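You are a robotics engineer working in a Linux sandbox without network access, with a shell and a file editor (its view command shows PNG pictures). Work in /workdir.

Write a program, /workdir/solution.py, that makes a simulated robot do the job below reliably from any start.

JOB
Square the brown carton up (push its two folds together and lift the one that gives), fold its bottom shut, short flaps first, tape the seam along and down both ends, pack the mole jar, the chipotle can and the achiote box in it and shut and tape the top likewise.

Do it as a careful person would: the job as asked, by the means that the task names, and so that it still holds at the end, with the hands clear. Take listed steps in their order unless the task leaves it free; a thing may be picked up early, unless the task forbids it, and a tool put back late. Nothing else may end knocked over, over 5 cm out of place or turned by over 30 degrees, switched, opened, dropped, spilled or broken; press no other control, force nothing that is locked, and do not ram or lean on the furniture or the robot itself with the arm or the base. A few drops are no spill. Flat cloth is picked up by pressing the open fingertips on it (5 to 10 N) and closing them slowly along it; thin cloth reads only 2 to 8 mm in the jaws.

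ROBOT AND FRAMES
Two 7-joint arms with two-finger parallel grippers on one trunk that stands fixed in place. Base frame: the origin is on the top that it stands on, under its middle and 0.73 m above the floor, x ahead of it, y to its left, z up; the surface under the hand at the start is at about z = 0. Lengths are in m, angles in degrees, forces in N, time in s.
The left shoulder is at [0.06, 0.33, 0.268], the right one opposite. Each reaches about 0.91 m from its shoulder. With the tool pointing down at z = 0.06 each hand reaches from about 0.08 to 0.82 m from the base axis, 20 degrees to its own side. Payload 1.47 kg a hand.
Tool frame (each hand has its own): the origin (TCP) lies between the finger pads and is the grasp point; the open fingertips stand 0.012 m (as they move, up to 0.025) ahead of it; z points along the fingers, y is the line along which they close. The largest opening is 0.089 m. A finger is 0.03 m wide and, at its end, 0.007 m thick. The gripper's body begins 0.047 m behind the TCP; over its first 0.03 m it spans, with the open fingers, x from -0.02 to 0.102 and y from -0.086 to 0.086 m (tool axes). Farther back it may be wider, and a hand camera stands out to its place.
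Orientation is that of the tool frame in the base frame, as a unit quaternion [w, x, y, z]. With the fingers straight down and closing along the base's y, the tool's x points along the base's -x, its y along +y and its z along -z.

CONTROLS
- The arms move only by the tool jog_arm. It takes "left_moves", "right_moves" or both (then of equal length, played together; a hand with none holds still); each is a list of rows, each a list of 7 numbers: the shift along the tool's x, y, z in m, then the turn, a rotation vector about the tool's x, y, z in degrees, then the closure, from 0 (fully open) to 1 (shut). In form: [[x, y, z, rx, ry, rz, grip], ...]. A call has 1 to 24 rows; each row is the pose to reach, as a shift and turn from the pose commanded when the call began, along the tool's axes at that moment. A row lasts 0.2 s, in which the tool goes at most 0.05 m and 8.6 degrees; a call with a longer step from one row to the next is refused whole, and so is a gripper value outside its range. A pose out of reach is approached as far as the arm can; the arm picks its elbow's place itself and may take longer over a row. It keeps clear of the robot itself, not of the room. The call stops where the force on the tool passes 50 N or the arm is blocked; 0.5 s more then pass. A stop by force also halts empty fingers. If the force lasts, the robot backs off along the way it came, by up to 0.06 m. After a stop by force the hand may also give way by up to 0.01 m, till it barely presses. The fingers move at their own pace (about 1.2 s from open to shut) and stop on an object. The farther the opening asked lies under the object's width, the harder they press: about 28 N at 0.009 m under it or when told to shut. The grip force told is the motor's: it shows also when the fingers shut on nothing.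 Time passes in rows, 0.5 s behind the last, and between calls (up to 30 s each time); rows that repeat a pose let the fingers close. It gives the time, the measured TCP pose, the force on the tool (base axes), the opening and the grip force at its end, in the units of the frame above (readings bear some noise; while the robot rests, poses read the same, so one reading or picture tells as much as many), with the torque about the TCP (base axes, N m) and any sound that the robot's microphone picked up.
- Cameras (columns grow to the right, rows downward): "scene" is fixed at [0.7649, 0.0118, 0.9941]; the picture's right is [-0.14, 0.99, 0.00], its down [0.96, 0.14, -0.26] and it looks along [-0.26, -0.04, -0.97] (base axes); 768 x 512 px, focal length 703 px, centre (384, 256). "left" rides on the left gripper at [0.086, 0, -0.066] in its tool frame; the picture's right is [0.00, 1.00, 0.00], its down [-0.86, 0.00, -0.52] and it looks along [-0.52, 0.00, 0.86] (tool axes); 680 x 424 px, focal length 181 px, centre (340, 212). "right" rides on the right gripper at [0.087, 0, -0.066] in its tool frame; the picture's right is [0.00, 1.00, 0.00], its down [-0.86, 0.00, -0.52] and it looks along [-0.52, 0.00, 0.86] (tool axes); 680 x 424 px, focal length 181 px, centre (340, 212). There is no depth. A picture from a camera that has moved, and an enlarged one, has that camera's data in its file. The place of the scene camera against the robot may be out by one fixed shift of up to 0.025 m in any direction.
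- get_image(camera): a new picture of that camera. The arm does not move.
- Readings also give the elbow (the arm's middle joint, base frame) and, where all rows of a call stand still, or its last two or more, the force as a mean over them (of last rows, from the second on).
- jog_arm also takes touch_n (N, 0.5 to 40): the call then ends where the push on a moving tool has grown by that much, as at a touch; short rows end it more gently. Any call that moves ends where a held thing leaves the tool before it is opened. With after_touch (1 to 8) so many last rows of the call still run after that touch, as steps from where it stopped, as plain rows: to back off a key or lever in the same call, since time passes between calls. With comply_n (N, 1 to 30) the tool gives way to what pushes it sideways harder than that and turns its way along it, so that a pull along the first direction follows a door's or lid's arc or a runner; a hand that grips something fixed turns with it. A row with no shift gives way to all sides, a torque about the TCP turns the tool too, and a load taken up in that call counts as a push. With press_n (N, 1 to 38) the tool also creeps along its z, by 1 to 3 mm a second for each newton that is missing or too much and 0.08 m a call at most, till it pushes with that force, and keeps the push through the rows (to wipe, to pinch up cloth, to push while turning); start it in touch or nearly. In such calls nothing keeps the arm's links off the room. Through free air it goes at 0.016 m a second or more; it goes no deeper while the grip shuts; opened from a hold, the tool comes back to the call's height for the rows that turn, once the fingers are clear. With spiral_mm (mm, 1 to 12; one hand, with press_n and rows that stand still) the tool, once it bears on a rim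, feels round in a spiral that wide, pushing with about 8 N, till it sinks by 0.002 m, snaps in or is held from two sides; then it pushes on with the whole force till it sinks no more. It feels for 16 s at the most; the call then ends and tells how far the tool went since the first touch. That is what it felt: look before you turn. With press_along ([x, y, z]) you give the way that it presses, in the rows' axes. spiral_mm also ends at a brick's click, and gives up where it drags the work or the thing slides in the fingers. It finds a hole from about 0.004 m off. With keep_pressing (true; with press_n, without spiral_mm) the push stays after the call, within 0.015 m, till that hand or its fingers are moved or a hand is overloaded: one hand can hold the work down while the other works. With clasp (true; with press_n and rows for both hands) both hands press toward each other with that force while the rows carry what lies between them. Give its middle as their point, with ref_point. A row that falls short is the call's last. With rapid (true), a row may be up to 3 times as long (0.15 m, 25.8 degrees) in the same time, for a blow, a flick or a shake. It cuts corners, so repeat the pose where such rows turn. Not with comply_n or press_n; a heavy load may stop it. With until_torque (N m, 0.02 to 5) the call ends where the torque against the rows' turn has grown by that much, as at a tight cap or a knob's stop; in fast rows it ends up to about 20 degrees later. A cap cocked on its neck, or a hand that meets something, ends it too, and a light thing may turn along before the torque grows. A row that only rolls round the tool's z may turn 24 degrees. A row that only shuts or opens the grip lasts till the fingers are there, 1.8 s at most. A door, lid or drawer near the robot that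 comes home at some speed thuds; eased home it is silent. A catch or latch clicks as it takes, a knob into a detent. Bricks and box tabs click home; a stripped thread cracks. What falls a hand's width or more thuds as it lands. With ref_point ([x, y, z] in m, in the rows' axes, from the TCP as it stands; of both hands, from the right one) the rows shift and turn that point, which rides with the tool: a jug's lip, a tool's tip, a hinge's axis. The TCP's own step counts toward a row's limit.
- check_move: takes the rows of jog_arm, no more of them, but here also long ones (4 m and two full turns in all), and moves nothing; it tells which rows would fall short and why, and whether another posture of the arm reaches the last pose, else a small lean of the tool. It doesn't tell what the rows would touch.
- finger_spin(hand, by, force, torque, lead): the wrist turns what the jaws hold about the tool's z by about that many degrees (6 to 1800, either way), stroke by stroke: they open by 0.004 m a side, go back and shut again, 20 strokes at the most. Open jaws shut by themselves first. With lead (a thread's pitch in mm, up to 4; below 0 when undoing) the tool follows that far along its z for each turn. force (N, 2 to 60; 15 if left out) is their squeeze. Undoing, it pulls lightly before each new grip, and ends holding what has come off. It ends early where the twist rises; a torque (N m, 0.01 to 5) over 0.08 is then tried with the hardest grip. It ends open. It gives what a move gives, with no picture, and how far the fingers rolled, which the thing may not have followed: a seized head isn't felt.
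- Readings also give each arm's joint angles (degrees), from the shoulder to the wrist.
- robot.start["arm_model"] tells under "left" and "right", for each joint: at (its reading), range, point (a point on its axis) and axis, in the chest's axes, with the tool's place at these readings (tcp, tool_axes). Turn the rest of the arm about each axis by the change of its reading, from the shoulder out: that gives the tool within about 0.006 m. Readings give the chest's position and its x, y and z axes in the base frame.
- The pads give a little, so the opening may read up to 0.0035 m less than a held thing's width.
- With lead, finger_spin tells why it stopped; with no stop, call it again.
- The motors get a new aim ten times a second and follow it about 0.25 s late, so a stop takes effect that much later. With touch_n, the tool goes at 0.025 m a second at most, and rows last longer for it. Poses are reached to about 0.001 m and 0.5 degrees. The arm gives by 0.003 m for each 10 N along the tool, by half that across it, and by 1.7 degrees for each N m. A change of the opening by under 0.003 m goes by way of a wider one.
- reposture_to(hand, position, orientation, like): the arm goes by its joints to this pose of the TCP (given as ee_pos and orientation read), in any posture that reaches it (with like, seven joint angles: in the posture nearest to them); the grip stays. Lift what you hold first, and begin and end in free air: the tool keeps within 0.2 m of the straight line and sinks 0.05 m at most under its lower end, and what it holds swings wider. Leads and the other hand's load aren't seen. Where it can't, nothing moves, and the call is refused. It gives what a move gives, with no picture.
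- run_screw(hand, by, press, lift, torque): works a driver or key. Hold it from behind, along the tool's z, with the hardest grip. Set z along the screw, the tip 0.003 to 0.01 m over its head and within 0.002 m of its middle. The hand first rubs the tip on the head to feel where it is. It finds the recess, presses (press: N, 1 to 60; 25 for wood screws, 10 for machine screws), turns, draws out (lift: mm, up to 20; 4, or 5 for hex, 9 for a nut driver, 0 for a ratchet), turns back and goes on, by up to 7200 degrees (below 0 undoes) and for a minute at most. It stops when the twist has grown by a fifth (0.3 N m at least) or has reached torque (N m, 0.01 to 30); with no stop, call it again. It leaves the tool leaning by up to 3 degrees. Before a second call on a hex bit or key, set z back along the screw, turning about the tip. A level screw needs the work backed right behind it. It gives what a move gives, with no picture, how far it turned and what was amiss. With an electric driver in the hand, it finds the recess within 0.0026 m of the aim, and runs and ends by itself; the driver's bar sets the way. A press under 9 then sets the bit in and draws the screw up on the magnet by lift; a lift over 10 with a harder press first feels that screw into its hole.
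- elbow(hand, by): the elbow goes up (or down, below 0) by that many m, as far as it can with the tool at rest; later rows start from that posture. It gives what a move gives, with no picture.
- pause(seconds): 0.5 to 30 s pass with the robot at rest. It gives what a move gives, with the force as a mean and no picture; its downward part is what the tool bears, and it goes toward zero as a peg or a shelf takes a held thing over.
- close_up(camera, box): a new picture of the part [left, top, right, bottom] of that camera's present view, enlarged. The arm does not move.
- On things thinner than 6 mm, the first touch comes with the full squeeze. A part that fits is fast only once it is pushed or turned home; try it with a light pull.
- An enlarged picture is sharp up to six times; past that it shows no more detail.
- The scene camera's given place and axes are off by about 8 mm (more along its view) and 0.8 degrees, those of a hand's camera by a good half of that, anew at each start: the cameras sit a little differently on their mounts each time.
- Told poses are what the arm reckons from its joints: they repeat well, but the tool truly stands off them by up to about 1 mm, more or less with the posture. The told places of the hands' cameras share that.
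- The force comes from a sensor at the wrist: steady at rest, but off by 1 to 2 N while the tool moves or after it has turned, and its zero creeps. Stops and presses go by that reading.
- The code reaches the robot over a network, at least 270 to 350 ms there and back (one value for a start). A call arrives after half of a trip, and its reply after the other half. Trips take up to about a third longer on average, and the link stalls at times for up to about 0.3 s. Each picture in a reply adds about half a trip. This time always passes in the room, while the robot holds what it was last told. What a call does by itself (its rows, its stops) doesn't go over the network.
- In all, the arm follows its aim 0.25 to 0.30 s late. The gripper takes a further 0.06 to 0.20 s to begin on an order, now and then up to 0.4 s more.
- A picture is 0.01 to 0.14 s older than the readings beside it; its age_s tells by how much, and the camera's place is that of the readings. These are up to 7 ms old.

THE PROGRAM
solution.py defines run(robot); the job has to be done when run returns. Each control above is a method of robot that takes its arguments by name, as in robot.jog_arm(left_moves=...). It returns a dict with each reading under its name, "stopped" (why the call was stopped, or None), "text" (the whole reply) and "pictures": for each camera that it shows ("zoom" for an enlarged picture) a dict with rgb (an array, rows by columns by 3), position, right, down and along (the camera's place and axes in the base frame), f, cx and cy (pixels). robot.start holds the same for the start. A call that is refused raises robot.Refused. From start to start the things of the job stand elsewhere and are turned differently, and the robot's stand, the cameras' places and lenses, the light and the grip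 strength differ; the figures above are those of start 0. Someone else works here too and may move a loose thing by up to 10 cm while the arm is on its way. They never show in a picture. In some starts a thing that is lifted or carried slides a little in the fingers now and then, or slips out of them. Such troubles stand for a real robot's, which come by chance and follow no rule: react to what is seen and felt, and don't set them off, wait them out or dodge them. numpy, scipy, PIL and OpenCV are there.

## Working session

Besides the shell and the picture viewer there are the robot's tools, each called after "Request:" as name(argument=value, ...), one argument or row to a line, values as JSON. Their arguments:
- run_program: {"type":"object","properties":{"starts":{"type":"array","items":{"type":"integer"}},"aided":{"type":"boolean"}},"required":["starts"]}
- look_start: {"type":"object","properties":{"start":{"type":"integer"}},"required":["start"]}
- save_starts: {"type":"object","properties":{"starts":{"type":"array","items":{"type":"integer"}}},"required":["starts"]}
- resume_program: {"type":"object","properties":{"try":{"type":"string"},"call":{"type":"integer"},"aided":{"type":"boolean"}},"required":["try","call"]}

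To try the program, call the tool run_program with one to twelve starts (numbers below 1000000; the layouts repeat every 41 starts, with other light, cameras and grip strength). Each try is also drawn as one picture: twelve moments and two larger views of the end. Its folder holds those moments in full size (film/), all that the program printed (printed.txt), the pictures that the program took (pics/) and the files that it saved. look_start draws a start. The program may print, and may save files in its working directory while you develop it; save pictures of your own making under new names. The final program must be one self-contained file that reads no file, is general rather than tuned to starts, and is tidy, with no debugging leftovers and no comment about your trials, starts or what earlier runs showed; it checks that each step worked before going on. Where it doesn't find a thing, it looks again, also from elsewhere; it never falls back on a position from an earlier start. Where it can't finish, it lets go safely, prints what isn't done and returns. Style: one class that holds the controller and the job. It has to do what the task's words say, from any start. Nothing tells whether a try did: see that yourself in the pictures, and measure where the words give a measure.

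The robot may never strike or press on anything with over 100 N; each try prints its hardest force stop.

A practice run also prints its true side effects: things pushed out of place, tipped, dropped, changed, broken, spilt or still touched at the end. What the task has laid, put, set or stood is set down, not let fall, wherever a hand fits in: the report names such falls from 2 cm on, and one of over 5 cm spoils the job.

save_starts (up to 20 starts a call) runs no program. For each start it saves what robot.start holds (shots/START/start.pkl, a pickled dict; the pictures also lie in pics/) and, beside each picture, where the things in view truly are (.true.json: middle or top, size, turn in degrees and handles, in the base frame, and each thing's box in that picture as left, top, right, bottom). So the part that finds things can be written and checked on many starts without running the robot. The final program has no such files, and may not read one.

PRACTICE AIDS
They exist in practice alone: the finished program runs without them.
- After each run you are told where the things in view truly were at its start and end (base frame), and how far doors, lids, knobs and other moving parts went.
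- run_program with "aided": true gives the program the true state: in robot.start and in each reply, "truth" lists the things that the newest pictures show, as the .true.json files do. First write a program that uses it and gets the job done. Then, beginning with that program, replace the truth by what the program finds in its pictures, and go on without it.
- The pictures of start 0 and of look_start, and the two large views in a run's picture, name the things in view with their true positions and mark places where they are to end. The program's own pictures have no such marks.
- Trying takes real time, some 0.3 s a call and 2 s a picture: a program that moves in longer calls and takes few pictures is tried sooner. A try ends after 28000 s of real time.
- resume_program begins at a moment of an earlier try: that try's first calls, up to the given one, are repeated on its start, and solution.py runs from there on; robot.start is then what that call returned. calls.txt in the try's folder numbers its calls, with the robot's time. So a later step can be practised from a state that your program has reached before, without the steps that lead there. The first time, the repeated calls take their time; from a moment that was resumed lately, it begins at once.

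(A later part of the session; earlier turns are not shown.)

```bash
cd /workdir && sed -n 290,530p src/e_job.py
```

```text
        def step(angle, off=0.0, rise=0.0):
            edge, lean = 0.015 if angle > 75 else -0.015, np.interp(angle, (0, 65), (2, 15))
            out = END - CARD / 2 - (radius - edge) * sin(angle) + (CARD / 2 + off) * cos(angle)
            up = self.deck() - 0.006 + (radius - edge) * cos(angle) + (CARD / 2 + off) * sin(angle) + rise
            point = middle + sin(roll) * (0.1 * across + 0.006 * UP) + up * UP
            return {h: poke(point + SIDE[h] * out * along, SIDE[h] * along, lean, 1.0, rot(along, -roll), edge) for h in HANDS}

        return [step(start, 0.022, 0.05), step(start, 0.018), *map(step, np.linspace(start, end, 11)), step(110), step(90), step(80, 0, 0.1)]

    def bend_short_flaps(self, start, end, radius, seconds):
        """Takes both short flaps from one angle to another with the fingertips, holds them there and lets go."""
        steps = self.approach("carton", partial(self.short_flap_way, start, end, radius), (0, 12, 24))[0]
        self.come_down(steps[1], 6)
        bent = self.move(steps[2:-3], step=0.006, touch_n=14)
        self.call("pause", seconds=seconds if bent else 0.5)
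        pushes = {h: self.force(h) for h in HANDS}
        self.show("shorts")  # DEV
        if not bent:
            raise Trouble("something is in the way of a short flap")
        self.move(steps[-3:], step=0.015)
        self.call("pause", seconds=0.5)
        self.show("shorts %.1f %.1f" % tuple(norm(pushes[h] - self.force(h)) for h in HANDS))  # DEV
        if min(norm(pushes[h] - self.force(h)) for h in HANDS) < 0.8:
            raise Trouble("a hand has missed its short flap")
        self.form = "low trough" if self.upright else "tall trough"

    def fold_short_flaps(self):
        """Folds the short flaps in, then creases them so far that they spring back to level."""
        if "trough" not in self.form:
            self.bend_short_flaps(0, 115, 0.062, 1)
        self.bend_short_flaps(65, 150, 0.076, 15)

    def hold_pose(self, pose, rise=0.0, opened=1.0):
        """The left hand with a finger on each long flap or, before it has opened, with both on the far one."""
        middle, along, across = axes_of(pose, left=True)
        point = middle + 0.05 * along + 0.03 * (1 - opened) * across + (self.deck() + rise) * UP
        return poke(point, along, 42, 1 - 0.7 * opened, edge=0.015)

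    def long_flap_way(self, pose, _=None):
        middle, along, across = axes_of(pose, left=True)

        def step(angle, off=0.0, rise=0.0):
            off += CARD / 2 + 0.007 * cos(angle)
            radius = np.interp(angle, (30, 90), (0.064, 0.057))
            out, up = FLANK - CARD / 2 - radius * sin(angle) + off * cos(angle), radius * cos(angle) + off * sin(angle) + rise
            return {h: poke(middle + s * along + SIDE[h] * out * across + (self.deck() - CARD / 2 + up) * UP, SIDE[h] * along, 42, edge=0.015)
                    for h, s in zip(HANDS, (0.05, -0.004))}

        return [step(0, 0.03, 0.05), step(0, 0.022)] + [step(a, -0.004 * sin(a)) for a in range(0, 91, 10)]

    def fold_long_flaps(self):
        """Bends both long flaps in and leaves the left hand holding them down."""
        steps = self.approach("carton", self.long_flap_way)[0]
        pose = self.pose["carton"]
        self.come_down(steps[1])
        if not self.move(steps[2:], step=0.008, touch_n=18):
            self.show("jam")  # DEV
            self.move(steps[4::-1], step=0.015)
            self.bend_short_flaps(65, 155, 0.076, 30)
            raise Trouble("the long flaps catch on the short ones")
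        self.show("longs")  # DEV
        self.form = "low" if self.upright else "tall"
        self.note("carton", pose)
        along = axes_of(pose, left=True)[1]
        for opened in (0.25, 0.5, 0.75, 1):
            place, R, grip = self.hold_pose(pose, 0.003 * opened - 0.001, opened)
            self.go("left", (place, rot(along, 5) @ R, grip))
        self.go("left", self.hold_pose(pose, -0.007), step=0.002, turn=2)
        self.holding_down = True
        self.shift("right", 0.02 * UP, step=0.005)
        self.shift("right", 0.04 * UP - 0.03 * along)
        if not 4 < self.force("left")[2] < 25:
            self.let_go()
            raise Trouble("the left hand does not hold the long flaps down")
        self.show("held")  # DEV

    def hold_down(self):
        self.approach("carton", lambda pose, _: [{"left": self.hold_pose(pose, rise)} for rise in (0.08, 0)])
        self.come_down({"left": self.hold_pose(self.pose["carton"], 0.012)}, 5)
        if self.go("left", self.hold_pose(self.pose["carton"], -0.01), step=0.004, touch_n=5):
            raise Trouble("the left hand has missed the carton")
        self.go("left", self.hold_pose(self.pose["carton"], -0.007), step=0.003)
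        self.holding_down = True

    def let_go(self):
        along = axes_of(self.pose["carton"], left=True)[1]
        self.holding_down = False
        self.go("left", moved(self.aim["left"], 0.025 * UP), moved(self.aim["left"], 0.08 * UP + 0.1 * along + 0.05 * X + 0.05 * Y))

    # -------------------------------------------------------------- taping

    def gun_grasp(self, pose, tilt):
        place = placed(as_it_lies(vec(GUN_GRIP - 0.02 * (self.lie == "upside down"), 0, 0.029), self.lie), pose) + 0.008 * UP
        return [(place, frame(-UP, -axes_of(pose)[1]) @ rot(Y, -tilt), 0.35)]

    @staticmethod
    def somersault(pose, _=None):
        """The way of a hand that takes the gun by its handle's end, swings it through below and lays it on its other side."""
        track = ((-0.03, 0, 0.027, 0, 0), (0.02, 0, 0.32, 0, 0), (0.05, -0.008, 0.33, 60, 12), (0.05, -0.008, 0.29, 60, 12),
                 *((0.29 * cos(a) - 0.03 - a / 2500, 0.06 * cos(a) - 0.03, 0.29 * sin(a) + 0.037 * cos(a), 8 + 0.85 * a, 12)
                   for a in (60, 45, 30, 15, 0)))
        return [(placed(vec(*place), pose), rot(UP, turn) @ frame(-UP, -axes_of(pose)[1]) @ rot(Y, lean), 0.35) for *place, lean, turn in track]

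    def fetch_gun(self):
        """Moves the fallen gun to where there is room to work with it."""
        spots = [vec(x, self.home["tape gun"][0][1] + y, 180) for x in (0.58, 0.63, 0.68) for y in (0, -0.04, 0.04)]
        spot = self.choose(lambda pose: [{"right": w} for w in self.somersault(pose)], spots, ("tape gun", "table"))[0]
        self.gun_tilt = self.take("right", "tape gun", self.gun_grasp, (*GUN_TILTS, -24, 10))
        self.shift("right", 0.06 * UP, step=0.012)
        self.set_down("right", spot, self.gun_grasp(spot, self.gun_tilt)[0])

    def right_the_gun(self):
        """Looks how the gun lies and, if it has fallen on edge or upside down, turns it the right way up."""
        def push(pose, lean):
            return [{"right": poke(placed(vec(HUB[0], y, z), pose), X, lean)} for y, z in ((0.07, 0.17), (0.06, 0.085), (-0.03, 0.085))]

        for _ in range(4):
            self.stand_back()
            self.find("tape gun")
            if self.lie == "tape gun":
                return
            if self.lie == "upside down":
                self.fetch_gun()
                self.take("right", "tape gun", self.somersault)
                self.go("right", *(moved(w, 0, 1.0) for w in self.somersault(self.pose["tape gun"])), step=0.015, turn=5)
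                self.release("right", vec(*placed(0.22 * X, self.pose["tape gun"])[:2], 12), 0.35)
            else:
                steps = self.approach("tape gun", push, (0, -20), ("scene", "right"))[0]
                self.come_down(steps[1])
                self.move(steps[2:], step=0.005, touch_n=6)
                self.shift("right", 0.08 * UP)
        raise Trouble("the tape gun does not lie the right way up")

    def handle_width(self):
        """How wide the gun's red handle looks to the hand that holds it; this changes if it tilts in the fingers."""
        picture = self.robot.get_image(camera="right")["pictures"]["right"]
        view = View(picture, self.cameras["right"], np.zeros((0, 3)), np.zeros(0))
        place, axes = self.measured("right")
        u, v = view.project(place + axes @ rot(Y, self.gun_tilt) @ vec(0.07, 0, -0.009))[0].astype(int)
        return (view.colour("red")[v - 15:v + 15, u - 80:u + 80] > 0).sum(1).mean()

    def take_gun(self):
        """Brings the gun to the start of a strip, and looks how it then lies in the fingers."""
        if self.failures:
            self.right_the_gun()
        self.gun_tilt = self.take("right", "tape gun", self.gun_grasp, GUN_TILTS)
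        gripped = self.handle_width()
        self.shift("right", 0.1 * UP, step=0.012)
        self.reach(self.strip_way(self.pose["carton"]))
        tilt = 43 * (self.handle_width() / max(gripped, 1) - 1.015)
        print("handle %.1f" % tilt)  # DEV
        if abs(tilt) > 8:
            raise Trouble("the tape gun has slid in the fingers")
        self.gun_tilt += tilt

    def roller_at(self, along_seam, height, pose=None):
        """The right hand with the gun upright and its roller at this place over the carton's middle line."""
        middle, along, across = axes_of(self.pose["carton"] if pose is None else pose, left=True)
        R = rot(across, 8) @ frame(across, UP)
        return middle + along_seam * along + (self.deck() + height) * UP - R @ ROLLER, R @ rot(Y, -self.gun_tilt), 1.0

    def strip_way(self, pose, _=None):
        wall = -END - ROLLER_RADIUS
        track = (wall - 0.03, 0.04), (wall - 0.011, -0.05 if self.upright else -0.056), (wall, 0.02), (0.035, 0.012), (0.06, 0.13)
        return [{"right": self.roller_at(*w, pose)} for w in track]

    def roll(self, by, press, newtons, rest, give, most):
        """Presses the roller on the carton and rolls it on, as long as the carton is not pushed away."""
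        if not self.press("right", press, newtons, rest, give, most):
            raise Trouble("the roller does not bear on the carton")
        self.shift("right", by, step=0.0045)
        print("roll", (self.force("right") - rest).round(1), len(self.sounds))  # DEV
        if (rest - self.force("right")) @ unit(by) > 4:
            self.shift("right", -0.01 * unit(by) - 0.01 * press)
            raise Trouble("the roller has caught on something")

    def lay_strip(self):
        """Rolls tape up the carton's right end and along the seam to past its middle, and draws the gun off."""
        along, wall, steps = axes_of(self.pose["carton"], left=True)[1], -END - ROLLER_RADIUS, self.strip_way(self.pose["carton"])
        self.move(steps[:1])
        self.call("pause", seconds=0.5)
        rest, self.sounds = self.force("right"), []
        self.move(steps[1:2], step=0.015)
        for most in (0.04, 0.006):
            self.roll(0.019 * UP, along, 4.5, rest, 0.002, most)
        self.press("right", along, 4.5, rest, 0.002, 0.006)
        self.go("right", self.roller_at(wall - 0.006, -0.008), self.roller_at(wall, 0.026), self.roller_at(0.018 - END, 0.024), step=0.008)
        self.roll(0.04 * along, -UP, 7, rest, 0.0006, 0.035)
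        if "rip" not in self.sounds:
            raise Trouble("no tape comes off the roll")
        self.let_go()
        for _ in range(2):
            self.roll(0.05 * along, -UP, 7, rest, 0.0006, 0.01)
        self.go("right", self.roller_at(0.035, 0.03), steps[-1]["right"], step=0.015)

    def face_the_end(self):
        """Takes the right hand to where its camera sees the carton's right end and its seam."""
        def way(roll):
            middle, along, _ = axes_of(self.pose["carton"], left=True)
            return [{"right": poke(middle - (END + 0.03) * along + (self.deck() + 0.05) * UP, -along, 12, 0.0, rot(along, -roll))}]

        self.reach(way(self.choose(way, ROLLS, ("carton",))[0]))

    def check_strip(self):
        """Looks whether the tape's colour shows all along the strip, on both sides of the seam."""
        self.face_the_end()
        views = self.find("carton")
        middle, along, across = axes_of(self.pose["carton"], left=True)
        wall = [middle - END * along + (self.deck() - down) * UP for down in (0.05, 0.032, 0.012)]
        top = [middle + s * along + self.deck() * UP for s in np.arange(-0.112, 0.015, 0.02)]
        points, shows = np.array(wall + top)[:, None, None] + vec((-0.012, -0.042), (0.012, 0.042))[..., None] * across, 0
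        for view in views:
            tones = np.mean([view.sample(points + d * across) for d in (-0.003, 0, 0.003)], 0)
            contrast = np.nan_to_num(np.abs(tones[:, :, 0] - tones[:, :, 1])[..., :2].sum(-1))
            contrast[:len(wall)] *= (view.place - middle) @ along < -END - 0.03
            shows = np.maximum(shows, contrast)
        print("tape", np.int32(100 * shows.min(1)))  # DEV
        if shows.min() < 0.09:
            raise Trouble("the tape has not stuck all along")

    def tape_half(self):
        if self.holding_down:
            self.face_the_end()
            self.find("carton")
        else:
            self.hold_down()
        self.take_gun()
        self.lay_strip()
        self.put_back("right")
        self.check_strip()
        self.taped_at = self.pose["carton"][2]

    def face_the_gun(self):
        self.set_for(TAPING, (self.strip_way, [None]), (self.long_flap_way, [None]), (partial(self.short_flap_way, 0, 150, 0.07), (0, 12, 24)))

    def turn_round(self):
        self.set_for(TAPING, (self.strip_way, [None]), near=self.taped_at - 180)
```

```bash
cd /workdir && cp -r src src_055 && ./go.sh 0 99 && cat dev/harness.py
```

```text
import sys, pickle, os, time, traceback
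sys.path.insert(0, '/workdir/dev'); sys.path.insert(0, '/workdir')
from lib import Log, proj, V, lookat, readlog
np.set_printoptions(precision=3, suppress=True, linewidth=160)
say = print; _out = []
def print(*a, **k):
    if not _out: _out.append(open('out.txt', 'w'))
    say(*a, **k, file=_out[0], flush=True)
class Dev(Packer):
    """Packer with logging, state snapshots (for resume) and truth helpers."""
    def __init__(s, robot, state=None):
        r = Log(robot); r.start = dict(robot.start); s.aided = 'truth' in r.start
        if 'left_ee_pos' not in r.start: r.start = dict(r.pause(seconds=0.5))
        r.start.setdefault('arm_model', pickle.load(open('/workdir/shots/0/start.pkl', 'rb'))['arm_model'])
        Packer.__init__(s, r); s.T = {}
        if state:
            d = pickle.load(open('/workdir/runs/%s/state_%s.pkl' % state, 'rb')); r.n += d.pop('n'); d.pop('aided'); s.__dict__.update(d)
            s.__dict__.setdefault('lie', 'tape gun')
    def mark(s, name, text=''):
        d = {k: v for k, v in s.__dict__.items() if k not in ('robot', 'reply', 'arm')}; d['n'] = s.robot.n; d['_reply'] = {k: v for k, v in s.reply.items() if k != 'pictures'}
        pickle.dump(d, open('state_%s.pkl' % name, 'wb')); print('==', name, text, 'call', s.robot.n, 't=%.0f' % s.reply['time'])
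    def look(s, cameras=("scene", "left", "right")):
        R = {c: s.robot.get_image(camera=c) for c in cameras}
        s.T = {t['name'].replace('brown carton ', ''): t for r in R.values() for t in r.get('truth', [])}
        pickle.dump((s.cameras, s.pose, s.form, [np.concatenate(p) for p in zip(*(s.standing(h) for h in HANDS))], list(cameras), s.T, {c: R[c]['pictures'][c] for c in R}), open('look_%d.pkl' % s.robot.n, 'wb'))
        return s.views({c: R[c]['pictures'][c] for c in R})
    def report(s, name, pose, mark):
        T = s.T; t = None
        if name == 'carton':
            for a, b, k in (('right wall', 'left wall', 0), ('back wall', 'front wall', 90)):
                if a in T and b in T: t = V(*np.add(T[a]['centre'], T[b]['centre'])[:2] / 2, heading(np.subtract(T[a]['centre'], T[b]['centre'])) + k)
            if t is None and 'inside' in T:
                i = T['inside']
                if s.form == 'flat': t = V(*(i['top'] + rot(UP, i['yaw'] - 90) @ V(-.045, .085, 0))[:2], i['yaw'])
                elif 'lying' not in s.form: t = V(*i['top'][:2], i['yaw'])
        elif name == 'tape gun' and 'red tape gun' in T: g = T['red tape gun']; t = V(*g['handles'][0][:2], g['yaw'])
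        elif name in T: t = V(*T[name]['centre'][:2], T[name]['yaw'] if 'box' in name else pose[2])
        print(' see', name.split()[-1], '%.3f %.3f %.0f' % tuple(pose[:3]), *np.round(pose[3:]), 'q%.2f' % mark, '' if t is None else 'err %.0f %.0f %.1f' % (*(1e3 * (pose[:2] - t[:2])), wrap(pose[2] - t[2], 180)))
    def show(s, tag=''):
        T = {t['name'].replace('brown carton ', ''): t for t in s.robot.get_image(camera='scene').get('truth', [])} if s.aided else {}
        w = [t['now'] if 'back' not in n else round(180 - t['now'], 1) for n, t in T.items() if 'wall' in n]
        print(' ', tag, *w[:1], ' '.join('%s%s=%.0f' % (n[0].upper(), n.split()[1][0], t['now']) for n, t in sorted(T.items()) if 'flap' in n and abs(t['now']) > 1.5), 'F', s.force('left').round(1), s.force('right').round(1))
    def peek(s, cam, P, half):
        c = s.robot.get_image(camera=cam)['pictures'][cam]
        u = proj(c, P); r = half * c['f'] / ((np.array(P) - c['position']) @ c['along'])
        box = [max(0, int(u[0] - 1.6 * r)), max(0, int(u[1] - r)), min(int(2 * c['cx']), int(u[0] + 1.6 * r)), min(int(2 * c['cy']), int(u[1] + r))]
        try: return s.robot.close_up(camera=cam, box=box)
        except s.robot.Refused as e: print('peek', box, e)
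    def begin(s, k, text):
        if s.span[0] <= k <= s.span[1] + 1: s.step = k; s.mark(k, text)
        return s.span[0] <= k <= s.span[1]
    def trouble(s, text, e):
        where = '>'.join(x.name for x in traceback.extract_tb(e.__traceback__)[2:]); print('TROUBLE', s.robot.n, where); say('[%d] call %d: %s (%s)' % (s.step, s.robot.n, str(e)[:70], where[-50:]))
    def play(s, first=0, last=99):
        s.span = first, last
        if first == 0: pickle.dump(s.robot.start, open('start.pkl', 'wb'))
        s.do_job(); say('last step', s.step)
```

Request:
run_program(
  starts=[25,26,28,29,30,31,32,33],
  aided=true,
)

```text
start 25: the program ran to its end; ended at 1261 s after 671 calls; force stops 0; side effects: none; picture: runs/055_start25/film.png
truly, at the start (base frame, m): mole jar middle [0.502, 0.299, 0.038], turned -97.0 degrees; brown carton inside top [0.638, -0.136, 0.089], turned 122.0 degrees; chipotle can middle [0.411, 0.327, 0.027], turned -115.0 degrees; achiote box middle [0.32, 0.355, 0.019], turned -103.0 degrees; carton leaflet middle [0.215, -0.04, 0.133], turned 100.0 degrees; brown carton back top flap middle [0.43, -0.064, 0.012], turned to 0.0 degrees (shut 90.0, open 0.0); brown carton right top flap middle [0.415, -0.033, 0.005], turned to -0.0 degrees (shut 90.0, open 0.0); brown carton back wall middle [0.51, -0.015, 0.012], turned to 178.0 degrees (shut 90.0, open 0.0); brown carton right wall middle [0.491, 0.015, 0.005], turned to 2.0 degrees (shut 90.0, open 0.0); aluminum tray middle [0.411, 0.327, 0.007], turned -107.0 degrees; brown carton front top flap middle [0.52, -0.209, 0.002], turned to 0.0 degrees (shut 90.0, open 0.0); brown carton left top flap middle [0.542, -0.236, 0.009], turned to 0.0 degrees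 (shut 90.0, open 0.0); brown carton back bottom flap middle [0.59, 0.035, 0.012], turned to 0.0 degrees (shut 90.0, open 0.0); brown carton left wall middle [0.618, -0.189, 0.009], turned to 2.0 degrees (shut 90.0, open 0.0); dial middle [0.41, 0.61, 0.218], turned to 0.0 degrees (shut 0.0, open 355.0); kitchen timer middle [0.41, 0.61, 0.187], turned 80.0 degrees
truly, at the end (base frame, m): brown carton middle [0.47, -0.043, 0.052], turned 116.0 degrees; brown carton right top flap middle [0.514, 0.069, 0.098], turned to 91.3 degrees (shut 90.0, open 0.0); brown carton back top flap middle [0.584, 0.019, 0.103], turned to 90.2 degrees (shut 90.0, open 0.0); brown carton right wall middle [0.494, 0.107, 0.052], turned to 87.8 degrees (shut 90.0, open 0.0); brown carton front top flap middle [0.509, -0.024, 0.103], turned to 90.3 degrees (shut 90.0, open 0.0); brown carton back wall middle [0.623, 0.038, 0.052], turned to 92.2 degrees (shut 90.0, open 0.0); red tape gun middle [0.551, -0.452, 0.029], turned 169.0 degrees; brown carton left top flap middle [0.579, -0.074, 0.099], turned to 90.2 degrees (shut 90.0, open 0.0); brown carton left wall middle [0.6, -0.112, 0.052], turned to 87.8 degrees (shut 90.0, open 0.0); aluminum tray middle [0.411, 0.327, 0.007], turned -107.0 degrees; carton leaflet middle [0.215, -0.04, 0.133], turned 100.0 degrees
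truly, parts that move: brown carton back top flap turns from 90 (shut) to 0 (open) degrees: 0 at the start, -1.5 to 90.3 on the way, 90.2 at the end; brown carton right top flap turns from 90 (shut) to 0 (open) degrees: -0 at the start, -0 to 150.1 on the way, 91.3 at the end; brown carton back wall turns from 90 (shut) to 0 (open) degrees: 178 at the start, 45 to 178 on the way, 92.2 at the end; brown carton right wall turns from 90 (shut) to 0 (open) degrees: 2 at the start, 2 to 135.1 on the way, 87.8 at the end; brown carton front top flap turns from 90 (shut) to 0 (open) degrees: 0 at the start, -0.1 to 90.3 on the way, 90.3 at the end; brown carton left top flap turns from 90 (shut) to 0 (open) degrees: 0 at the start, 0 to 148.4 on the way, 90.2 at the end; brown carton back bottom flap turns from 90 (shut) to 0 (open) degrees: 0 at the start, 0 to 90.3 on the way, 90 at the end; brown carton left wall turns from 90 (shut) to 0 (open) degrees: 2 at the start, 2 to 135.1 on the way, 87.8 at the end
last step 20

start 26: the program ran to its end; ended at 1387 s after 758 calls; force stops 0; side effects: none; picture: runs/055_start26/film.png
truly, at the start (base frame, m): mole jar middle [0.539, 0.3, 0.038], turned 79.0 degrees; brown carton inside top [0.653, -0.239, 0.089], turned 90.0 degrees; chipotle can middle [0.627, 0.266, 0.027], turned 61.0 degrees; achiote box middle [0.716, 0.232, 0.019], turned 73.0 degrees; brown carton left top flap middle [0.518, -0.275, 0.009], turned to 0.0 degrees (shut 90.0, open 0.0); brown carton front top flap middle [0.514, -0.24, 0.002], turned to 0.0 degrees (shut 90.0, open 0.0); carton leaflet middle [0.242, -0.013, 0.133], turned 70.0 degrees; brown carton back top flap middle [0.513, -0.07, 0.012], turned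 to 0.0 degrees (shut 90.0, open 0.0); brown carton left wall middle [0.608, -0.275, 0.009], turned to 2.0 degrees (shut 90.0, open 0.0); brown carton back wall middle [0.607, -0.07, 0.012], turned to 178.0 degrees (shut 90.0, open 0.0); red tape gun middle [0.601, -0.48, 0.029], turned -166.0 degrees; brown carton left bottom flap middle [0.698, -0.274, 0.009], turned to 0.0 degrees (shut 90.0, open 0.0); brown carton front bottom flap middle [0.702, -0.239, 0.002], turned to 0.0 degrees (shut 90.0, open 0.0); brown carton back bottom flap middle [0.701, -0.069, 0.012], turned to 0.0 degrees (shut 90.0, open 0.0)
truly, at the end (base frame, m): brown carton middle [0.509, -0.079, 0.052], turned 122.0 degrees; brown carton right top flap middle [0.541, 0.036, 0.098], turned to 91.9 degrees (shut 90.0, open 0.0); brown carton right wall middle [0.517, 0.072, 0.052], turned to 88.9 degrees (shut 90.0, open 0.0); brown carton back top flap middle [0.618, -0.007, 0.103], turned to 90.1 degrees (shut 90.0, open 0.0); brown carton front top flap middle [0.546, -0.056, 0.103], turned to 90.2 degrees (shut 90.0, open 0.0); brown carton left top flap middle [0.623, -0.098, 0.099], turned to 90.1 degrees (shut 90.0, open 0.0); brown carton back wall middle [0.655, 0.016, 0.052], turned to 91.1 degrees (shut 90.0, open 0.0); red tape gun middle [0.596, -0.474, 0.029], turned -165.0 degrees; brown carton left wall middle [0.647, -0.134, 0.052], turned to 88.9 degrees (shut 90.0, open 0.0); aluminum tray middle [0.627, 0.266, 0.007], turned 69.0 degrees; carton leaflet middle [0.242, -0.013, 0.133], turned 70.0 degrees; dial middle [0.46, 0.56, 0.218], turned to 0.0 degrees (shut 0.0, open 355.0); kitchen timer middle [0.46, 0.56, 0.187], turned 80.0 degrees
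truly, parts that move: brown carton left top flap turns from 90 (shut) to 0 (open) degrees: 0 at the start, 0 to 148.3 on the way, 90.1 at the end; brown carton front top flap turns from 90 (shut) to 0 (open) degrees: 0 at the start, 0 to 90.2 on the way, 90.2 at the end; brown carton back top flap turns from 90 (shut) to 0 (open) degrees: 0 at the start, -1.8 to 90.3 on the way, 90.1 at the end; brown carton left wall turns from 90 (shut) to 0 (open) degrees: 2 at the start, 2 to 135.1 on the way, 88.9 at the end; brown carton back wall turns from 90 (shut) to 0 (open) degrees: 178 at the start, 45 to 178 on the way, 91.1 at the end; brown carton left bottom flap turns from 90 (shut) to 0 (open) degrees: 0 at the start, 0 to 149.8 on the way, 89.7 at the end; brown carton front bottom flap turns from 90 (shut) to 0 (open) degrees: 0 at the start, 0 to 90.2 on the way, 90 at the end; brown carton back bottom flap turns from 90 (shut) to 0 (open) degrees: 0 at the start, 0 to 90.3 on the way, 90 at the end
[0] call 8: the mole jar is not to be seen ()
[8] call 285: the tape has not stuck all along (check_strip)
last step 20

start 28: the program ran to its end; ended at 1278 s after 672 calls; force stops 0; side effects: none; picture: runs/055_start28/film.png
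truly, at the start (base frame, m): mole jar middle [0.545, 0.305, 0.038], turned -69.0 degrees; brown carton inside top [0.606, -0.167, 0.089], turned 91.0 degrees; chipotle can middle [0.451, 0.287, 0.027], turned -87.0 degrees; achiote box middle [0.358, 0.269, 0.019], turned -75.0 degrees; carton leaflet middle [0.243, -0.103, 0.133], turned 86.0 degrees; brown carton left top flap middle [0.472, -0.204, 0.009], turned to 0.0 degrees (shut 90.0, open 0.0); brown carton front top flap middle [0.468, -0.169, 0.002], turned to 0.0 degrees (shut 90.0, open 0.0); brown carton back top flap middle [0.465, 0.001, 0.012], turned to 0.0 degrees (shut 90.0, open 0.0); brown carton left wall middle [0.562, -0.203, 0.009], turned to 2.0 degrees (shut 90.0, open 0.0); aluminum tray middle [0.451, 0.287, 0.007], turned -79.0 degrees; brown carton back wall middle [0.558, 0.002, 0.012], turned to 178.0 degrees (shut 90.0, open 0.0); dial middle [0.36, 0.56, 0.218], turned to 0.0 degrees (shut 0.0, open 355.0); kitchen timer middle [0.36, 0.56, 0.187], turned 80.0 degrees; brown carton left bottom flap middle [0.652, -0.201, 0.009], turned to 0.0 degrees (shut 90.0, open 0.0); brown carton front bottom flap middle [0.655, -0.166, 0.002], turned to 0.0 degrees (shut 90.0, open 0.0); brown carton back bottom flap middle [0.652, 0.004, 0.012], turned to 0.0 degrees (shut 90.0, open 0.0)
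truly, at the end (base frame, m): brown carton middle [0.472, -0.059, 0.052], turned 126.0 degrees; brown carton right top flap middle [0.496, 0.058, 0.098], turned to 92.0 degrees (shut 90.0, open 0.0); brown carton back top flap middle [0.575, 0.021, 0.103], turned to 90.2 degrees (shut 90.0, open 0.0); brown carton right wall middle [0.47, 0.093, 0.052], turned to 88.1 degrees (shut 90.0, open 0.0); brown carton front top flap middle [0.507, -0.034, 0.103], turned to 90.2 degrees (shut 90.0, open 0.0); brown carton back wall middle [0.61, 0.046, 0.052], turned to 91.9 degrees (shut 90.0, open 0.0); brown carton left top flap middle [0.585, -0.071, 0.099], turned to 90.0 degrees (shut 90.0, open 0.0); aluminum tray middle [0.451, 0.287, 0.007], turned -79.0 degrees; red tape gun middle [0.518, -0.514, 0.029], turned 173.0 degrees; brown carton left wall middle [0.612, -0.105, 0.052], turned to 88.1 degrees (shut 90.0, open 0.0); carton leaflet middle [0.247, -0.102, 0.133], turned 86.0 degrees; dial middle [0.36, 0.56, 0.218], turned to 0.0 degrees (shut 0.0, open 355.0); kitchen timer middle [0.36, 0.56, 0.187], turned 80.0 degrees
truly, parts that move: brown carton left top flap turns from 90 (shut) to 0 (open) degrees: 0 at the start, 0 to 147.6 on the way, 90 at the end; brown carton front top flap turns from 90 (shut) to 0 (open) degrees: 0 at the start, -0.5 to 90.3 on the way, 90.2 at the end; brown carton back top flap turns from 90 (shut) to 0 (open) degrees: 0 at the start, -1.2 to 90.3 on the way, 90.2 at the end; brown carton left wall turns from 90 (shut) to 0 (open) degrees: 2 at the start, 2 to 135.1 on the way, 88.1 at the end; brown carton back wall turns from 90 (shut) to 0 (open) degrees: 178 at the start, 45 to 178 on the way, 91.9 at the end; dial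 turns from 0 (shut) to 355 (open) degrees: 0 at the start, 0 to 0 on the way, 0 at the end; brown carton left bottom flap turns from 90 (shut) to 0 (open) degrees: 0 at the start, 0 to 150.3 on the way, 89.7 at the end; brown carton front bottom flap turns from 90 (shut) to 0 (open) degrees: 0 at the start, 0 to 90.1 on the way, 90 at the end
last step 20

start 29: the program ran to its end; ended at 1220 s after 686 calls; force stops 0; side effects: none; picture: runs/055_start29/film.png
truly, at the start (base frame, m): mole jar middle [0.518, 0.364, 0.038], turned 67.0 degrees; brown carton inside top [0.691, -0.168, 0.089], turned 88.0 degrees; chipotle can middle [0.598, 0.313, 0.027], turned 49.0 degrees; achiote box middle [0.678, 0.261, 0.019], turned 61.0 degrees; carton leaflet middle [0.278, -0.026, 0.133], turned 94.0 degrees; aluminum tray middle [0.598, 0.313, 0.007], turned 57.0 degrees; brown carton front top flap middle [0.553, -0.162, 0.002], turned to 0.0 degrees (shut 90.0, open 0.0); brown carton left top flap middle [0.555, -0.198, 0.009], turned to 0.0 degrees (shut 90.0, open 0.0); brown carton back top flap middle [0.56, 0.007, 0.012], turned to 0.0 degrees (shut 90.0, open 0.0); dial middle [0.46, 0.61, 0.218], turned to 0.0 degrees (shut 0.0, open 355.0); kitchen timer middle [0.46, 0.61, 0.187], turned 80.0 degrees; brown carton left wall middle [0.645, -0.201, 0.009], turned to 2.0 degrees (shut 90.0, open 0.0); brown carton back wall middle [0.654, 0.004, 0.012], turned to 178.0 degrees (shut 90.0, open 0.0)
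truly, at the end (base frame, m): brown carton middle [0.541, -0.07, 0.052], turned 117.0 degrees; brown carton right top flap middle [0.582, 0.042, 0.098], turned to 90.9 degrees (shut 90.0, open 0.0); brown carton right wall middle [0.562, 0.08, 0.052], turned to 88.2 degrees (shut 90.0, open 0.0); brown carton back top flap middle [0.655, -0.007, 0.103], turned to 90.1 degrees (shut 90.0, open 0.0); brown carton front top flap middle [0.579, -0.051, 0.103], turned to 90.2 degrees (shut 90.0, open 0.0); brown carton left top flap middle [0.652, -0.099, 0.099], turned to 90.2 degrees (shut 90.0, open 0.0); red tape gun middle [0.611, -0.474, 0.029], turned -156.0 degrees; brown carton back wall middle [0.693, 0.013, 0.052], turned to 91.8 degrees (shut 90.0, open 0.0); brown carton left wall middle [0.673, -0.137, 0.052], turned to 88.2 degrees (shut 90.0, open 0.0); aluminum tray middle [0.598, 0.313, 0.007], turned 57.0 degrees; carton leaflet middle [0.278, -0.026, 0.133], turned 94.0 degrees
truly, parts that move: brown carton front top flap turns from 90 (shut) to 0 (open) degrees: 0 at the start, 0 to 90.3 on the way, 90.2 at the end; brown carton left top flap turns from 90 (shut) to 0 (open) degrees: 0 at the start, 0 to 149.1 on the way, 90.2 at the end; brown carton back top flap turns from 90 (shut) to 0 (open) degrees: 0 at the start, -1.5 to 90.3 on the way, 90.1 at the end; dial turns from 0 (shut) to 355 (open) degrees: 0 at the start, 0 to 0 on the way, 0 at the end; brown carton left wall turns from 90 (shut) to 0 (open) degrees: 2 at the start, 2 to 135.1 on the way, 88.2 at the end; brown carton back wall turns from 90 (shut) to 0 (open) degrees: 178 at the start, 45 to 178 on the way, 91.8 at the end; brown carton left bottom flap turns from 90 (shut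) to 0 (open) degrees: 0 at the start, 0 to 148.3 on the way, 89.7 at the end; brown carton front bottom flap turns from 90 (shut) to 0 (open) degrees: 0 at the start, 0 to 90.1 on the way, 90 at the end
last step 20

start 30: the program ran to its end; ended at 1455 s after 760 calls; force stops 0; side effects: none; picture: runs/055_start30/film.png
truly, at the start (base frame, m): mole jar middle [0.611, 0.219, 0.038], turned 88.0 degrees; brown carton inside top [0.735, -0.2, 0.089], turned 98.0 degrees; chipotle can middle [0.704, 0.199, 0.027], turned 70.0 degrees; achiote box middle [0.797, 0.179, 0.019], turned 82.0 degrees; kitchen scale tare button middle [0.382, 0.631, 0.189], slid to -0.0 (shut 0.0, open 0.002); kitchen scale middle [0.3, 0.57, 0.179], turned 94.0 degrees; dial middle [0.56, 0.56, 0.218], turned to 0.0 degrees (shut 0.0, open 355.0); kitchen timer middle [0.56, 0.56, 0.187], turned 80.0 degrees; carton leaflet middle [0.383, -0.134, 0.133], turned 100.0 degrees; white plate middle [0.535, 0.8, 0.18], turned 90.0 degrees; brown carton back top flap middle [0.573, -0.053, 0.012], turned to 0.0 degrees (shut 90.0, open 0.0); brown carton front top flap middle [0.598, -0.221, 0.002], turned to 0.0 degrees (shut 90.0, open 0.0)
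truly, at the end (base frame, m): brown carton middle [0.597, -0.102, 0.052], turned 116.0 degrees; brown carton right top flap middle [0.64, 0.01, 0.099], turned to 90.5 degrees (shut 90.0, open 0.0); brown carton right wall middle [0.62, 0.048, 0.052], turned to 88.0 degrees (shut 90.0, open 0.0); brown carton left top flap middle [0.707, -0.133, 0.099], turned to 90.6 degrees (shut 90.0, open 0.0); brown carton back top flap middle [0.712, -0.04, 0.103], turned to 90.1 degrees (shut 90.0, open 0.0); brown carton front top flap middle [0.636, -0.083, 0.103], turned to 90.1 degrees (shut 90.0, open 0.0); brown carton left wall middle [0.728, -0.171, 0.052], turned to 88.0 degrees (shut 90.0, open 0.0); aluminum tray middle [0.704, 0.199, 0.007], turned 78.0 degrees; red tape gun middle [0.725, -0.467, 0.029], turned -174.0 degrees; brown carton back wall middle [0.751, -0.021, 0.052], turned to 92.0 degrees (shut 90.0, open 0.0); carton leaflet middle [0.383, -0.134, 0.133], turned 100.0 degrees; dial middle [0.56, 0.56, 0.218], turned to 0.0 degrees (shut 0.0, open 355.0); kitchen timer middle [0.56, 0.56, 0.187], turned 80.0 degrees
truly, parts that move: kitchen scale tare button slides from 0 (shut) to 2 (open) mm: -0 at the start, -0 to -0 on the way, -0 at the end; dial turns from 0 (shut) to 355 (open) degrees: 0 at the start, 0 to 0 on the way, 0 at the end; brown carton back top flap turns from 90 (shut) to 0 (open) degrees: 0 at the start, -1.4 to 90.3 on the way, 90.1 at the end; brown carton front top flap turns from 90 (shut) to 0 (open) degrees: 0 at the start, 0 to 90.2 on the way, 90.1 at the end; brown carton left top flap turns from 90 (shut) to 0 (open) degrees: 0 at the start, 0 to 149.3 on the way, 90.6 at the end; brown carton left wall turns from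 90 (shut) to 0 (open) degrees: 2 at the start, 2 to 135 on the way, 88 at the end; brown carton right top flap turns from 90 (shut) to 0 (open) degrees: -0 at the start, -0 to 149 on the way, 90.5 at the end; brown carton back wall turns from 90 (shut) to 0 (open) degrees: 178 at the start, 45 to 178 on the way, 92 at the end
[8] call 287: the tape has not stuck all along (check_strip)
last step 20

start 31: the program ran to its end; ended at 1453 s after 803 calls; force stops 0; side effects: none; picture: runs/055_start31/film.png
truly, at the start (base frame, m): mole jar middle [0.703, 0.285, 0.038], turned -59.0 degrees; brown carton inside top [0.673, -0.137, 0.089], turned 107.0 degrees; chipotle can middle [0.615, 0.251, 0.027], turned -77.0 degrees; achiote box middle [0.526, 0.216, 0.019], turned -65.0 degrees; kitchen scale tare button middle [0.282, 0.631, 0.189], slid to -0.0 (shut 0.0, open 0.002); dial middle [0.46, 0.56, 0.218], turned to 0.0 degrees (shut 0.0, open 355.0); kitchen timer middle [0.46, 0.56, 0.187], turned 80.0 degrees; kitchen scale middle [0.2, 0.57, 0.179], turned 94.0 degrees; white plate middle [0.435, 0.8, 0.18], turned 90.0 degrees; carton leaflet middle [0.275, -0.015, 0.133], turned 84.0 degrees; brown carton left top flap middle [0.554, -0.21, 0.009], turned to 0.0 degrees (shut 90.0, open 0.0); brown carton front top flap middle [0.54, -0.177, 0.002], turned to 0.0 degrees (shut 90.0, open 0.0); brown carton back top flap middle [0.49, -0.015, 0.012], turned to 0.0 degrees (shut 90.0, open 0.0); brown carton left wall middle [0.64, -0.183, 0.009], turned to 2.0 degrees (shut 90.0, open 0.0); brown carton right top flap middle [0.484, 0.02, 0.005], turned to -0.0 degrees (shut 90.0, open 0.0); brown carton back wall middle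 [0.58, 0.013, 0.012], turned to 178.0 degrees (shut 90.0, open 0.0)
truly, at the end (base frame, m): brown carton middle [0.495, -0.09, 0.052], turned 124.0 degrees; brown carton right top flap middle [0.522, 0.026, 0.099], turned to 90.3 degrees (shut 90.0, open 0.0); brown carton back top flap middle [0.6, -0.013, 0.103], turned to 90.2 degrees (shut 90.0, open 0.0); brown carton right wall middle [0.497, 0.061, 0.052], turned to 88.3 degrees (shut 90.0, open 0.0); brown carton front top flap middle [0.531, -0.066, 0.103], turned to 90.2 degrees (shut 90.0, open 0.0); brown carton left top flap middle [0.609, -0.105, 0.099], turned to 90.0 degrees (shut 90.0, open 0.0); brown carton back wall middle [0.636, 0.011, 0.052], turned to 91.7 degrees (shut 90.0, open 0.0); red tape gun middle [0.603, -0.474, 0.029], turned 173.0 degrees; brown carton left wall middle [0.634, -0.14, 0.052], turned to 88.3 degrees (shut 90.0, open 0.0); aluminum tray middle [0.615, 0.251, 0.007], turned -69.0 degrees; carton leaflet middle [0.275, -0.015, 0.133], turned 84.0 degrees; dial middle [0.46, 0.56, 0.218], turned to 0.0 degrees (shut 0.0, open 355.0); kitchen timer middle [0.46, 0.56, 0.187], turned 80.0 degrees
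truly, parts that move: kitchen scale tare button slides from 0 (shut) to 2 (open) mm: -0 at the start, -0 to -0 on the way, -0 at the end; dial turns from 0 (shut) to 355 (open) degrees: 0 at the start, 0 to 0 on the way, 0 at the end; brown carton left top flap turns from 90 (shut) to 0 (open) degrees: 0 at the start, 0 to 148.6 on the way, 90 at the end; brown carton front top flap turns from 90 (shut) to 0 (open) degrees: 0 at the start, -0.9 to 90.2 on the way, 90.2 at the end; brown carton back top flap turns from 90 (shut) to 0 (open) degrees: 0 at the start, -2.4 to 90.3 on the way, 90.2 at the end; brown carton left wall turns from 90 (shut) to 0 (open) degrees: 2 at the start, 2 to 135.1 on the way, 88.3 at the end; brown carton right top flap turns from 90 (shut) to 0 (open) degrees: -0 at the start, -0 to 148.5 on the way, 90.3 at the end; brown carton back wall turns from 90 (shut) to 0 (open) degrees: 178 at the start, 45 to 178 on the way, 91.7 at the end
[6] call 191: the tape has not stuck all along (check_strip)
[8] call 357: the tape has not stuck all along (check_strip)
last step 20

start 32: the program ran to its end; ended at 1419 s after 822 calls; force stops 0; side effects: none; picture: runs/055_start32/film.png
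truly, at the start (base frame, m): mole jar middle [0.567, 0.299, 0.038], turned -76.0 degrees; brown carton inside top [0.606, -0.12, 0.089], turned 78.0 degrees; chipotle can middle [0.472, 0.292, 0.027], turned -94.0 degrees; achiote box middle [0.378, 0.285, 0.019], turned -82.0 degrees; carton leaflet middle [0.274, -0.046, 0.133], turned 82.0 degrees; aluminum tray middle [0.472, 0.292, 0.007], turned -86.0 degrees; brown carton back top flap middle [0.505, 0.074, 0.012], turned to 0.0 degrees (shut 90.0, open 0.0); brown carton left top flap middle [0.467, -0.127, 0.009], turned to 0.0 degrees (shut 90.0, open 0.0); brown carton front top flap middle [0.47, -0.092, 0.002], turned to 0.0 degrees (shut 90.0, open 0.0); brown carton back wall middle [0.597, 0.055, 0.012], turned to 178.0 degrees (shut 90.0, open 0.0); brown carton left wall middle [0.555, -0.146, 0.009], turned to 2.0 degrees (shut 90.0, open 0.0); brown carton back bottom flap middle [0.689, 0.036, 0.012], turned to 0.0 degrees (shut 90.0, open 0.0); kitchen timer middle [0.41, 0.61, 0.187], turned 80.0 degrees; brown carton left bottom flap middle [0.643, -0.164, 0.009], turned to 0.0 degrees (shut 90.0, open 0.0); brown carton front bottom flap middle [0.654, -0.131, 0.002], turned to 0.0 degrees (shut 90.0, open 0.0)
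truly, at the end (base frame, m): brown carton middle [0.482, -0.037, 0.052], turned 124.0 degrees; brown carton right top flap middle [0.509, 0.081, 0.099], turned to 90.7 degrees (shut 90.0, open 0.0); brown carton back top flap middle [0.587, 0.042, 0.103], turned to 90.2 degrees (shut 90.0, open 0.0); brown carton right wall middle [0.484, 0.116, 0.052], turned to 87.9 degrees (shut 90.0, open 0.0); brown carton front top flap middle [0.518, -0.012, 0.103], turned to 90.3 degrees (shut 90.0, open 0.0); brown carton back wall middle [0.622, 0.066, 0.052], turned to 92.1 degrees (shut 90.0, open 0.0); brown carton left top flap middle [0.595, -0.051, 0.098], turned to 90.9 degrees (shut 90.0, open 0.0); red tape gun middle [0.555, -0.449, 0.029], turned -161.0 degrees; aluminum tray middle [0.472, 0.292, 0.007], turned -86.0 degrees; brown carton left wall middle [0.621, -0.086, 0.052], turned to 87.9 degrees (shut 90.0, open 0.0); carton leaflet middle [0.275, -0.045, 0.133], turned 83.0 degrees
truly, parts that move: brown carton back top flap turns from 90 (shut) to 0 (open) degrees: 0 at the start, -1.9 to 90.3 on the way, 90.2 at the end; brown carton left top flap turns from 90 (shut) to 0 (open) degrees: 0 at the start, 0 to 150.2 on the way, 90.9 at the end; brown carton front top flap turns from 90 (shut) to 0 (open) degrees: 0 at the start, -0.1 to 90.3 on the way, 90.3 at the end; brown carton back wall turns from 90 (shut) to 0 (open) degrees: 178 at the start, 45 to 178 on the way, 92.1 at the end; brown carton left wall turns from 90 (shut) to 0 (open) degrees: 2 at the start, 2 to 135.1 on the way, 87.9 at the end; brown carton back bottom flap turns from 90 (shut) to 0 (open) degrees: 0 at the start, 0 to 90.3 on the way, 90 at the end; brown carton left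 bottom flap turns from 90 (shut) to 0 (open) degrees: 0 at the start, 0 to 151 on the way, 89.7 at the end; brown carton front bottom flap turns from 90 (shut) to 0 (open) degrees: 0 at the start, 0 to 90.1 on the way, 90 at the end
[6] call 173: the tape gun has slipped from the fingers (put_back>set_down>reach>glide>go>move>check_held)
[8] call 352: the tape has not stuck all along (check_strip)
[19] call 760: the tape gun has slipped from the fingers (take_gun>shift>go>move>check_held)
last step 20

start 33: the program ran to its end; ended at 1286 s after 717 calls; force stops 0; side effects: none; picture: runs/055_start33/film.png
truly, at the start (base frame, m): mole jar middle [0.696, 0.186, 0.038], turned -109.0 degrees; brown carton inside top [0.654, -0.244, 0.089], turned 77.0 degrees; chipotle can middle [0.613, 0.232, 0.027], turned -127.0 degrees; achiote box middle [0.53, 0.279, 0.019], turned -115.0 degrees; dial middle [0.46, 0.56, 0.218], turned to 0.0 degrees (shut 0.0, open 355.0); kitchen timer middle [0.46, 0.56, 0.187], turned 80.0 degrees; kitchen scale tare button middle [0.282, 0.631, 0.189], slid to -0.0 (shut 0.0, open 0.002); kitchen scale middle [0.2, 0.57, 0.179], turned 94.0 degrees; white plate middle [0.435, 0.8, 0.18], turned 90.0 degrees; carton leaflet middle [0.261, -0.099, 0.133], turned 90.0 degrees; brown carton left top flap middle [0.515, -0.248, 0.009], turned to 0.0 degrees (shut 90.0, open 0.0); brown carton front top flap middle [0.519, -0.213, 0.002], turned to 0.0 degrees (shut 90.0, open 0.0); brown carton left wall middle [0.603, -0.268, 0.009], turned to 2.0 degrees (shut 90.0, open 0.0); left drawer middle [0.63, 0.745, 0.024], slid to 0.0 (shut 0.0, open 0.38); brown carton back top flap middle [0.557, -0.048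, 0.012], turned to 0.0 degrees (shut 90.0, open 0.0); red tape gun middle [0.612, -0.472, 0.029], turned 171.0 degrees
truly, at the end (base frame, m): brown carton middle [0.518, -0.091, 0.052], turned 110.0 degrees; brown carton right top flap middle [0.573, 0.015, 0.098], turned to 91.2 degrees (shut 90.0, open 0.0); brown carton right wall middle [0.558, 0.055, 0.052], turned to 88.1 degrees (shut 90.0, open 0.0); brown carton left top flap middle [0.624, -0.134, 0.099], turned to 89.9 degrees (shut 90.0, open 0.0); brown carton back top flap middle [0.639, -0.042, 0.103], turned to 90.1 degrees (shut 90.0, open 0.0); brown carton front top flap middle [0.558, -0.077, 0.103], turned to 90.2 degrees (shut 90.0, open 0.0); brown carton left wall middle [0.64, -0.174, 0.052], turned to 88.1 degrees (shut 90.0, open 0.0); aluminum tray middle [0.613, 0.232, 0.007], turned -119.0 degrees; red tape gun middle [0.616, -0.48, 0.029], turned 173.0 degrees; brown carton back wall middle [0.679, -0.028, 0.052], turned to 91.9 degrees (shut 90.0, open 0.0); carton leaflet middle [0.261, -0.099, 0.133], turned 90.0 degrees; dial middle [0.46, 0.56, 0.218], turned to 0.0 degrees (shut 0.0, open 355.0); kitchen timer middle [0.46, 0.56, 0.187], turned 80.0 degrees
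truly, parts that move: dial turns from 0 (shut) to 355 (open) degrees: 0 at the start, 0 to 0 on the way, 0 at the end; kitchen scale tare button slides from 0 (shut) to 2 (open) mm: -0 at the start, -0 to -0 on the way, -0 at the end; brown carton left top flap turns from 90 (shut) to 0 (open) degrees: 0 at the start, 0 to 147.3 on the way, 89.9 at the end; brown carton front top flap turns from 90 (shut) to 0 (open) degrees: 0 at the start, -0.1 to 90.2 on the way, 90.2 at the end; brown carton left wall turns from 90 (shut) to 0 (open) degrees: 2 at the start, 2 to 135.1 on the way, 88.1 at the end; left drawer slides from 0 (shut) to 380 (open) mm: 0 at the start, 0 to 0 on the way, 0 at the end; brown carton back top flap turns from 90 (shut) to 0 (open) degrees: 0 at the start, -1.5 to 90.3 on the way, 90.1 at the end; brown carton left bottom flap turns from 90 (shut) to 0 (open) degrees: 0 at the start, 0 to 151.3 on the way, 89.7 at the end
[6] call 179: the tape has not stuck all along (check_strip)
last step 20
```

```bash
cd /workdir; for s in 25 26 28 29 30 31 32 33; do echo "--- $s"; grep -E "^tape|^handle" runs/055_start$s/out.txt | tr '\n' ' ' | sed 's/handle/\nhandle/g'; echo; done
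```

```text
--- 25

handle 4.1 tape [40 41 41 66 65 61 62 60 54 55] 
handle -0.1 tape [40 42 41 66 65 64 63 61 58 54] 
handle -0.0 tape [41 41 42 67 64 67 65 61 58 58] 
handle 0.1 tape [42 43 41 65 67 66 65 65 60 61] 
--- 26

handle -1.1 tape [51 51 53 55 58 62 64 64 66 67] 
handle -1.0 tape [ 0 43 48 66 63 61 59 56 53 50] 
handle -1.1 tape [45 44 47 67 65 63 60 57 54 51] 
handle -1.1 tape [44 40 42 64 64 61 58 55 53 51] 
handle 1.6 tape [43 41 41 64 64 62 60 57 53 50] 
--- 28

handle -0.7 tape [51 49 51 68 66 63 61 58 53 54] 
handle -0.6 tape [48 50 49 66 67 64 62 60 56 58] 
handle -0.9 tape [47 36 43 66 66 65 60 55 52 58] 
handle -0.6 tape [48 42 45 69 68 69 61 57 52 51] 
--- 29

handle -1.3 tape [46 55 60 68 64 63 60 56 59 61] 
handle -0.7 tape [48 49 57 68 67 66 64 62 56 53] 
handle -0.8 tape [45 43 45 69 64 66 62 60 58 56] 
handle -0.7 tape [43 43 47 65 64 67 64 63 61 58] 
--- 30

handle -0.3 tape [37 39 42 71 65 62 64 62 60 59] 
handle -0.5 tape [ 0 44 45 75 66 64 63 64 60 61] 
handle -0.3 tape [46 42 45 72 70 66 63 64 61 59] 
handle -0.6 tape [43 39 46 76 67 66 66 65 63 63] 
handle -0.7 tape [45 38 44 75 68 66 66 65 59 59] 
--- 31

handle 0.3 tape [45 44  0  6 65 65 64 64 63 61] 
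handle -0.2 tape [44 49 49 72 65 63 66 62 63 60] 
handle -0.1 tape [ 1 46 50 69 65 64 67 66 69 70] 
handle -0.5 tape [39 43 45 69 63 60 64 65 67 68] 
handle -0.2 tape [40 31 40 69 66 63 62 60 55 56] 
handle -0.3 tape [41 39 42 67 61 62 62 61 56 54] 
--- 32

handle 1.5 
handle -0.5 tape [45 44 42 68 63 63 56 57 55 55] 
handle -0.7 tape [ 1 42 46 66 64 62 59 58 56 56] 
handle -0.5 tape [39 40 43 65 64 61 57 57 58 56] 
handle -0.3 tape [48 41 41 65 66 63 59 55 54 52] 
handle -0.7 tape [42 38 45 62 64 60 58 58 52 50] 
--- 33

handle -0.4 tape [ 3 44 54 67 65 62 58 58 54 53] 
handle -0.4 tape [53 52 52 64 62 64 63 57 55 54] 
handle -0.4 tape [43 51 52 67 66 68 62 60 55 53] 
handle -0.3 tape [45 37 44 63 61 64 68 64 67 69] 
handle -0.4 tape [46 40 41 63 59 61 64 67 65 66] 
```

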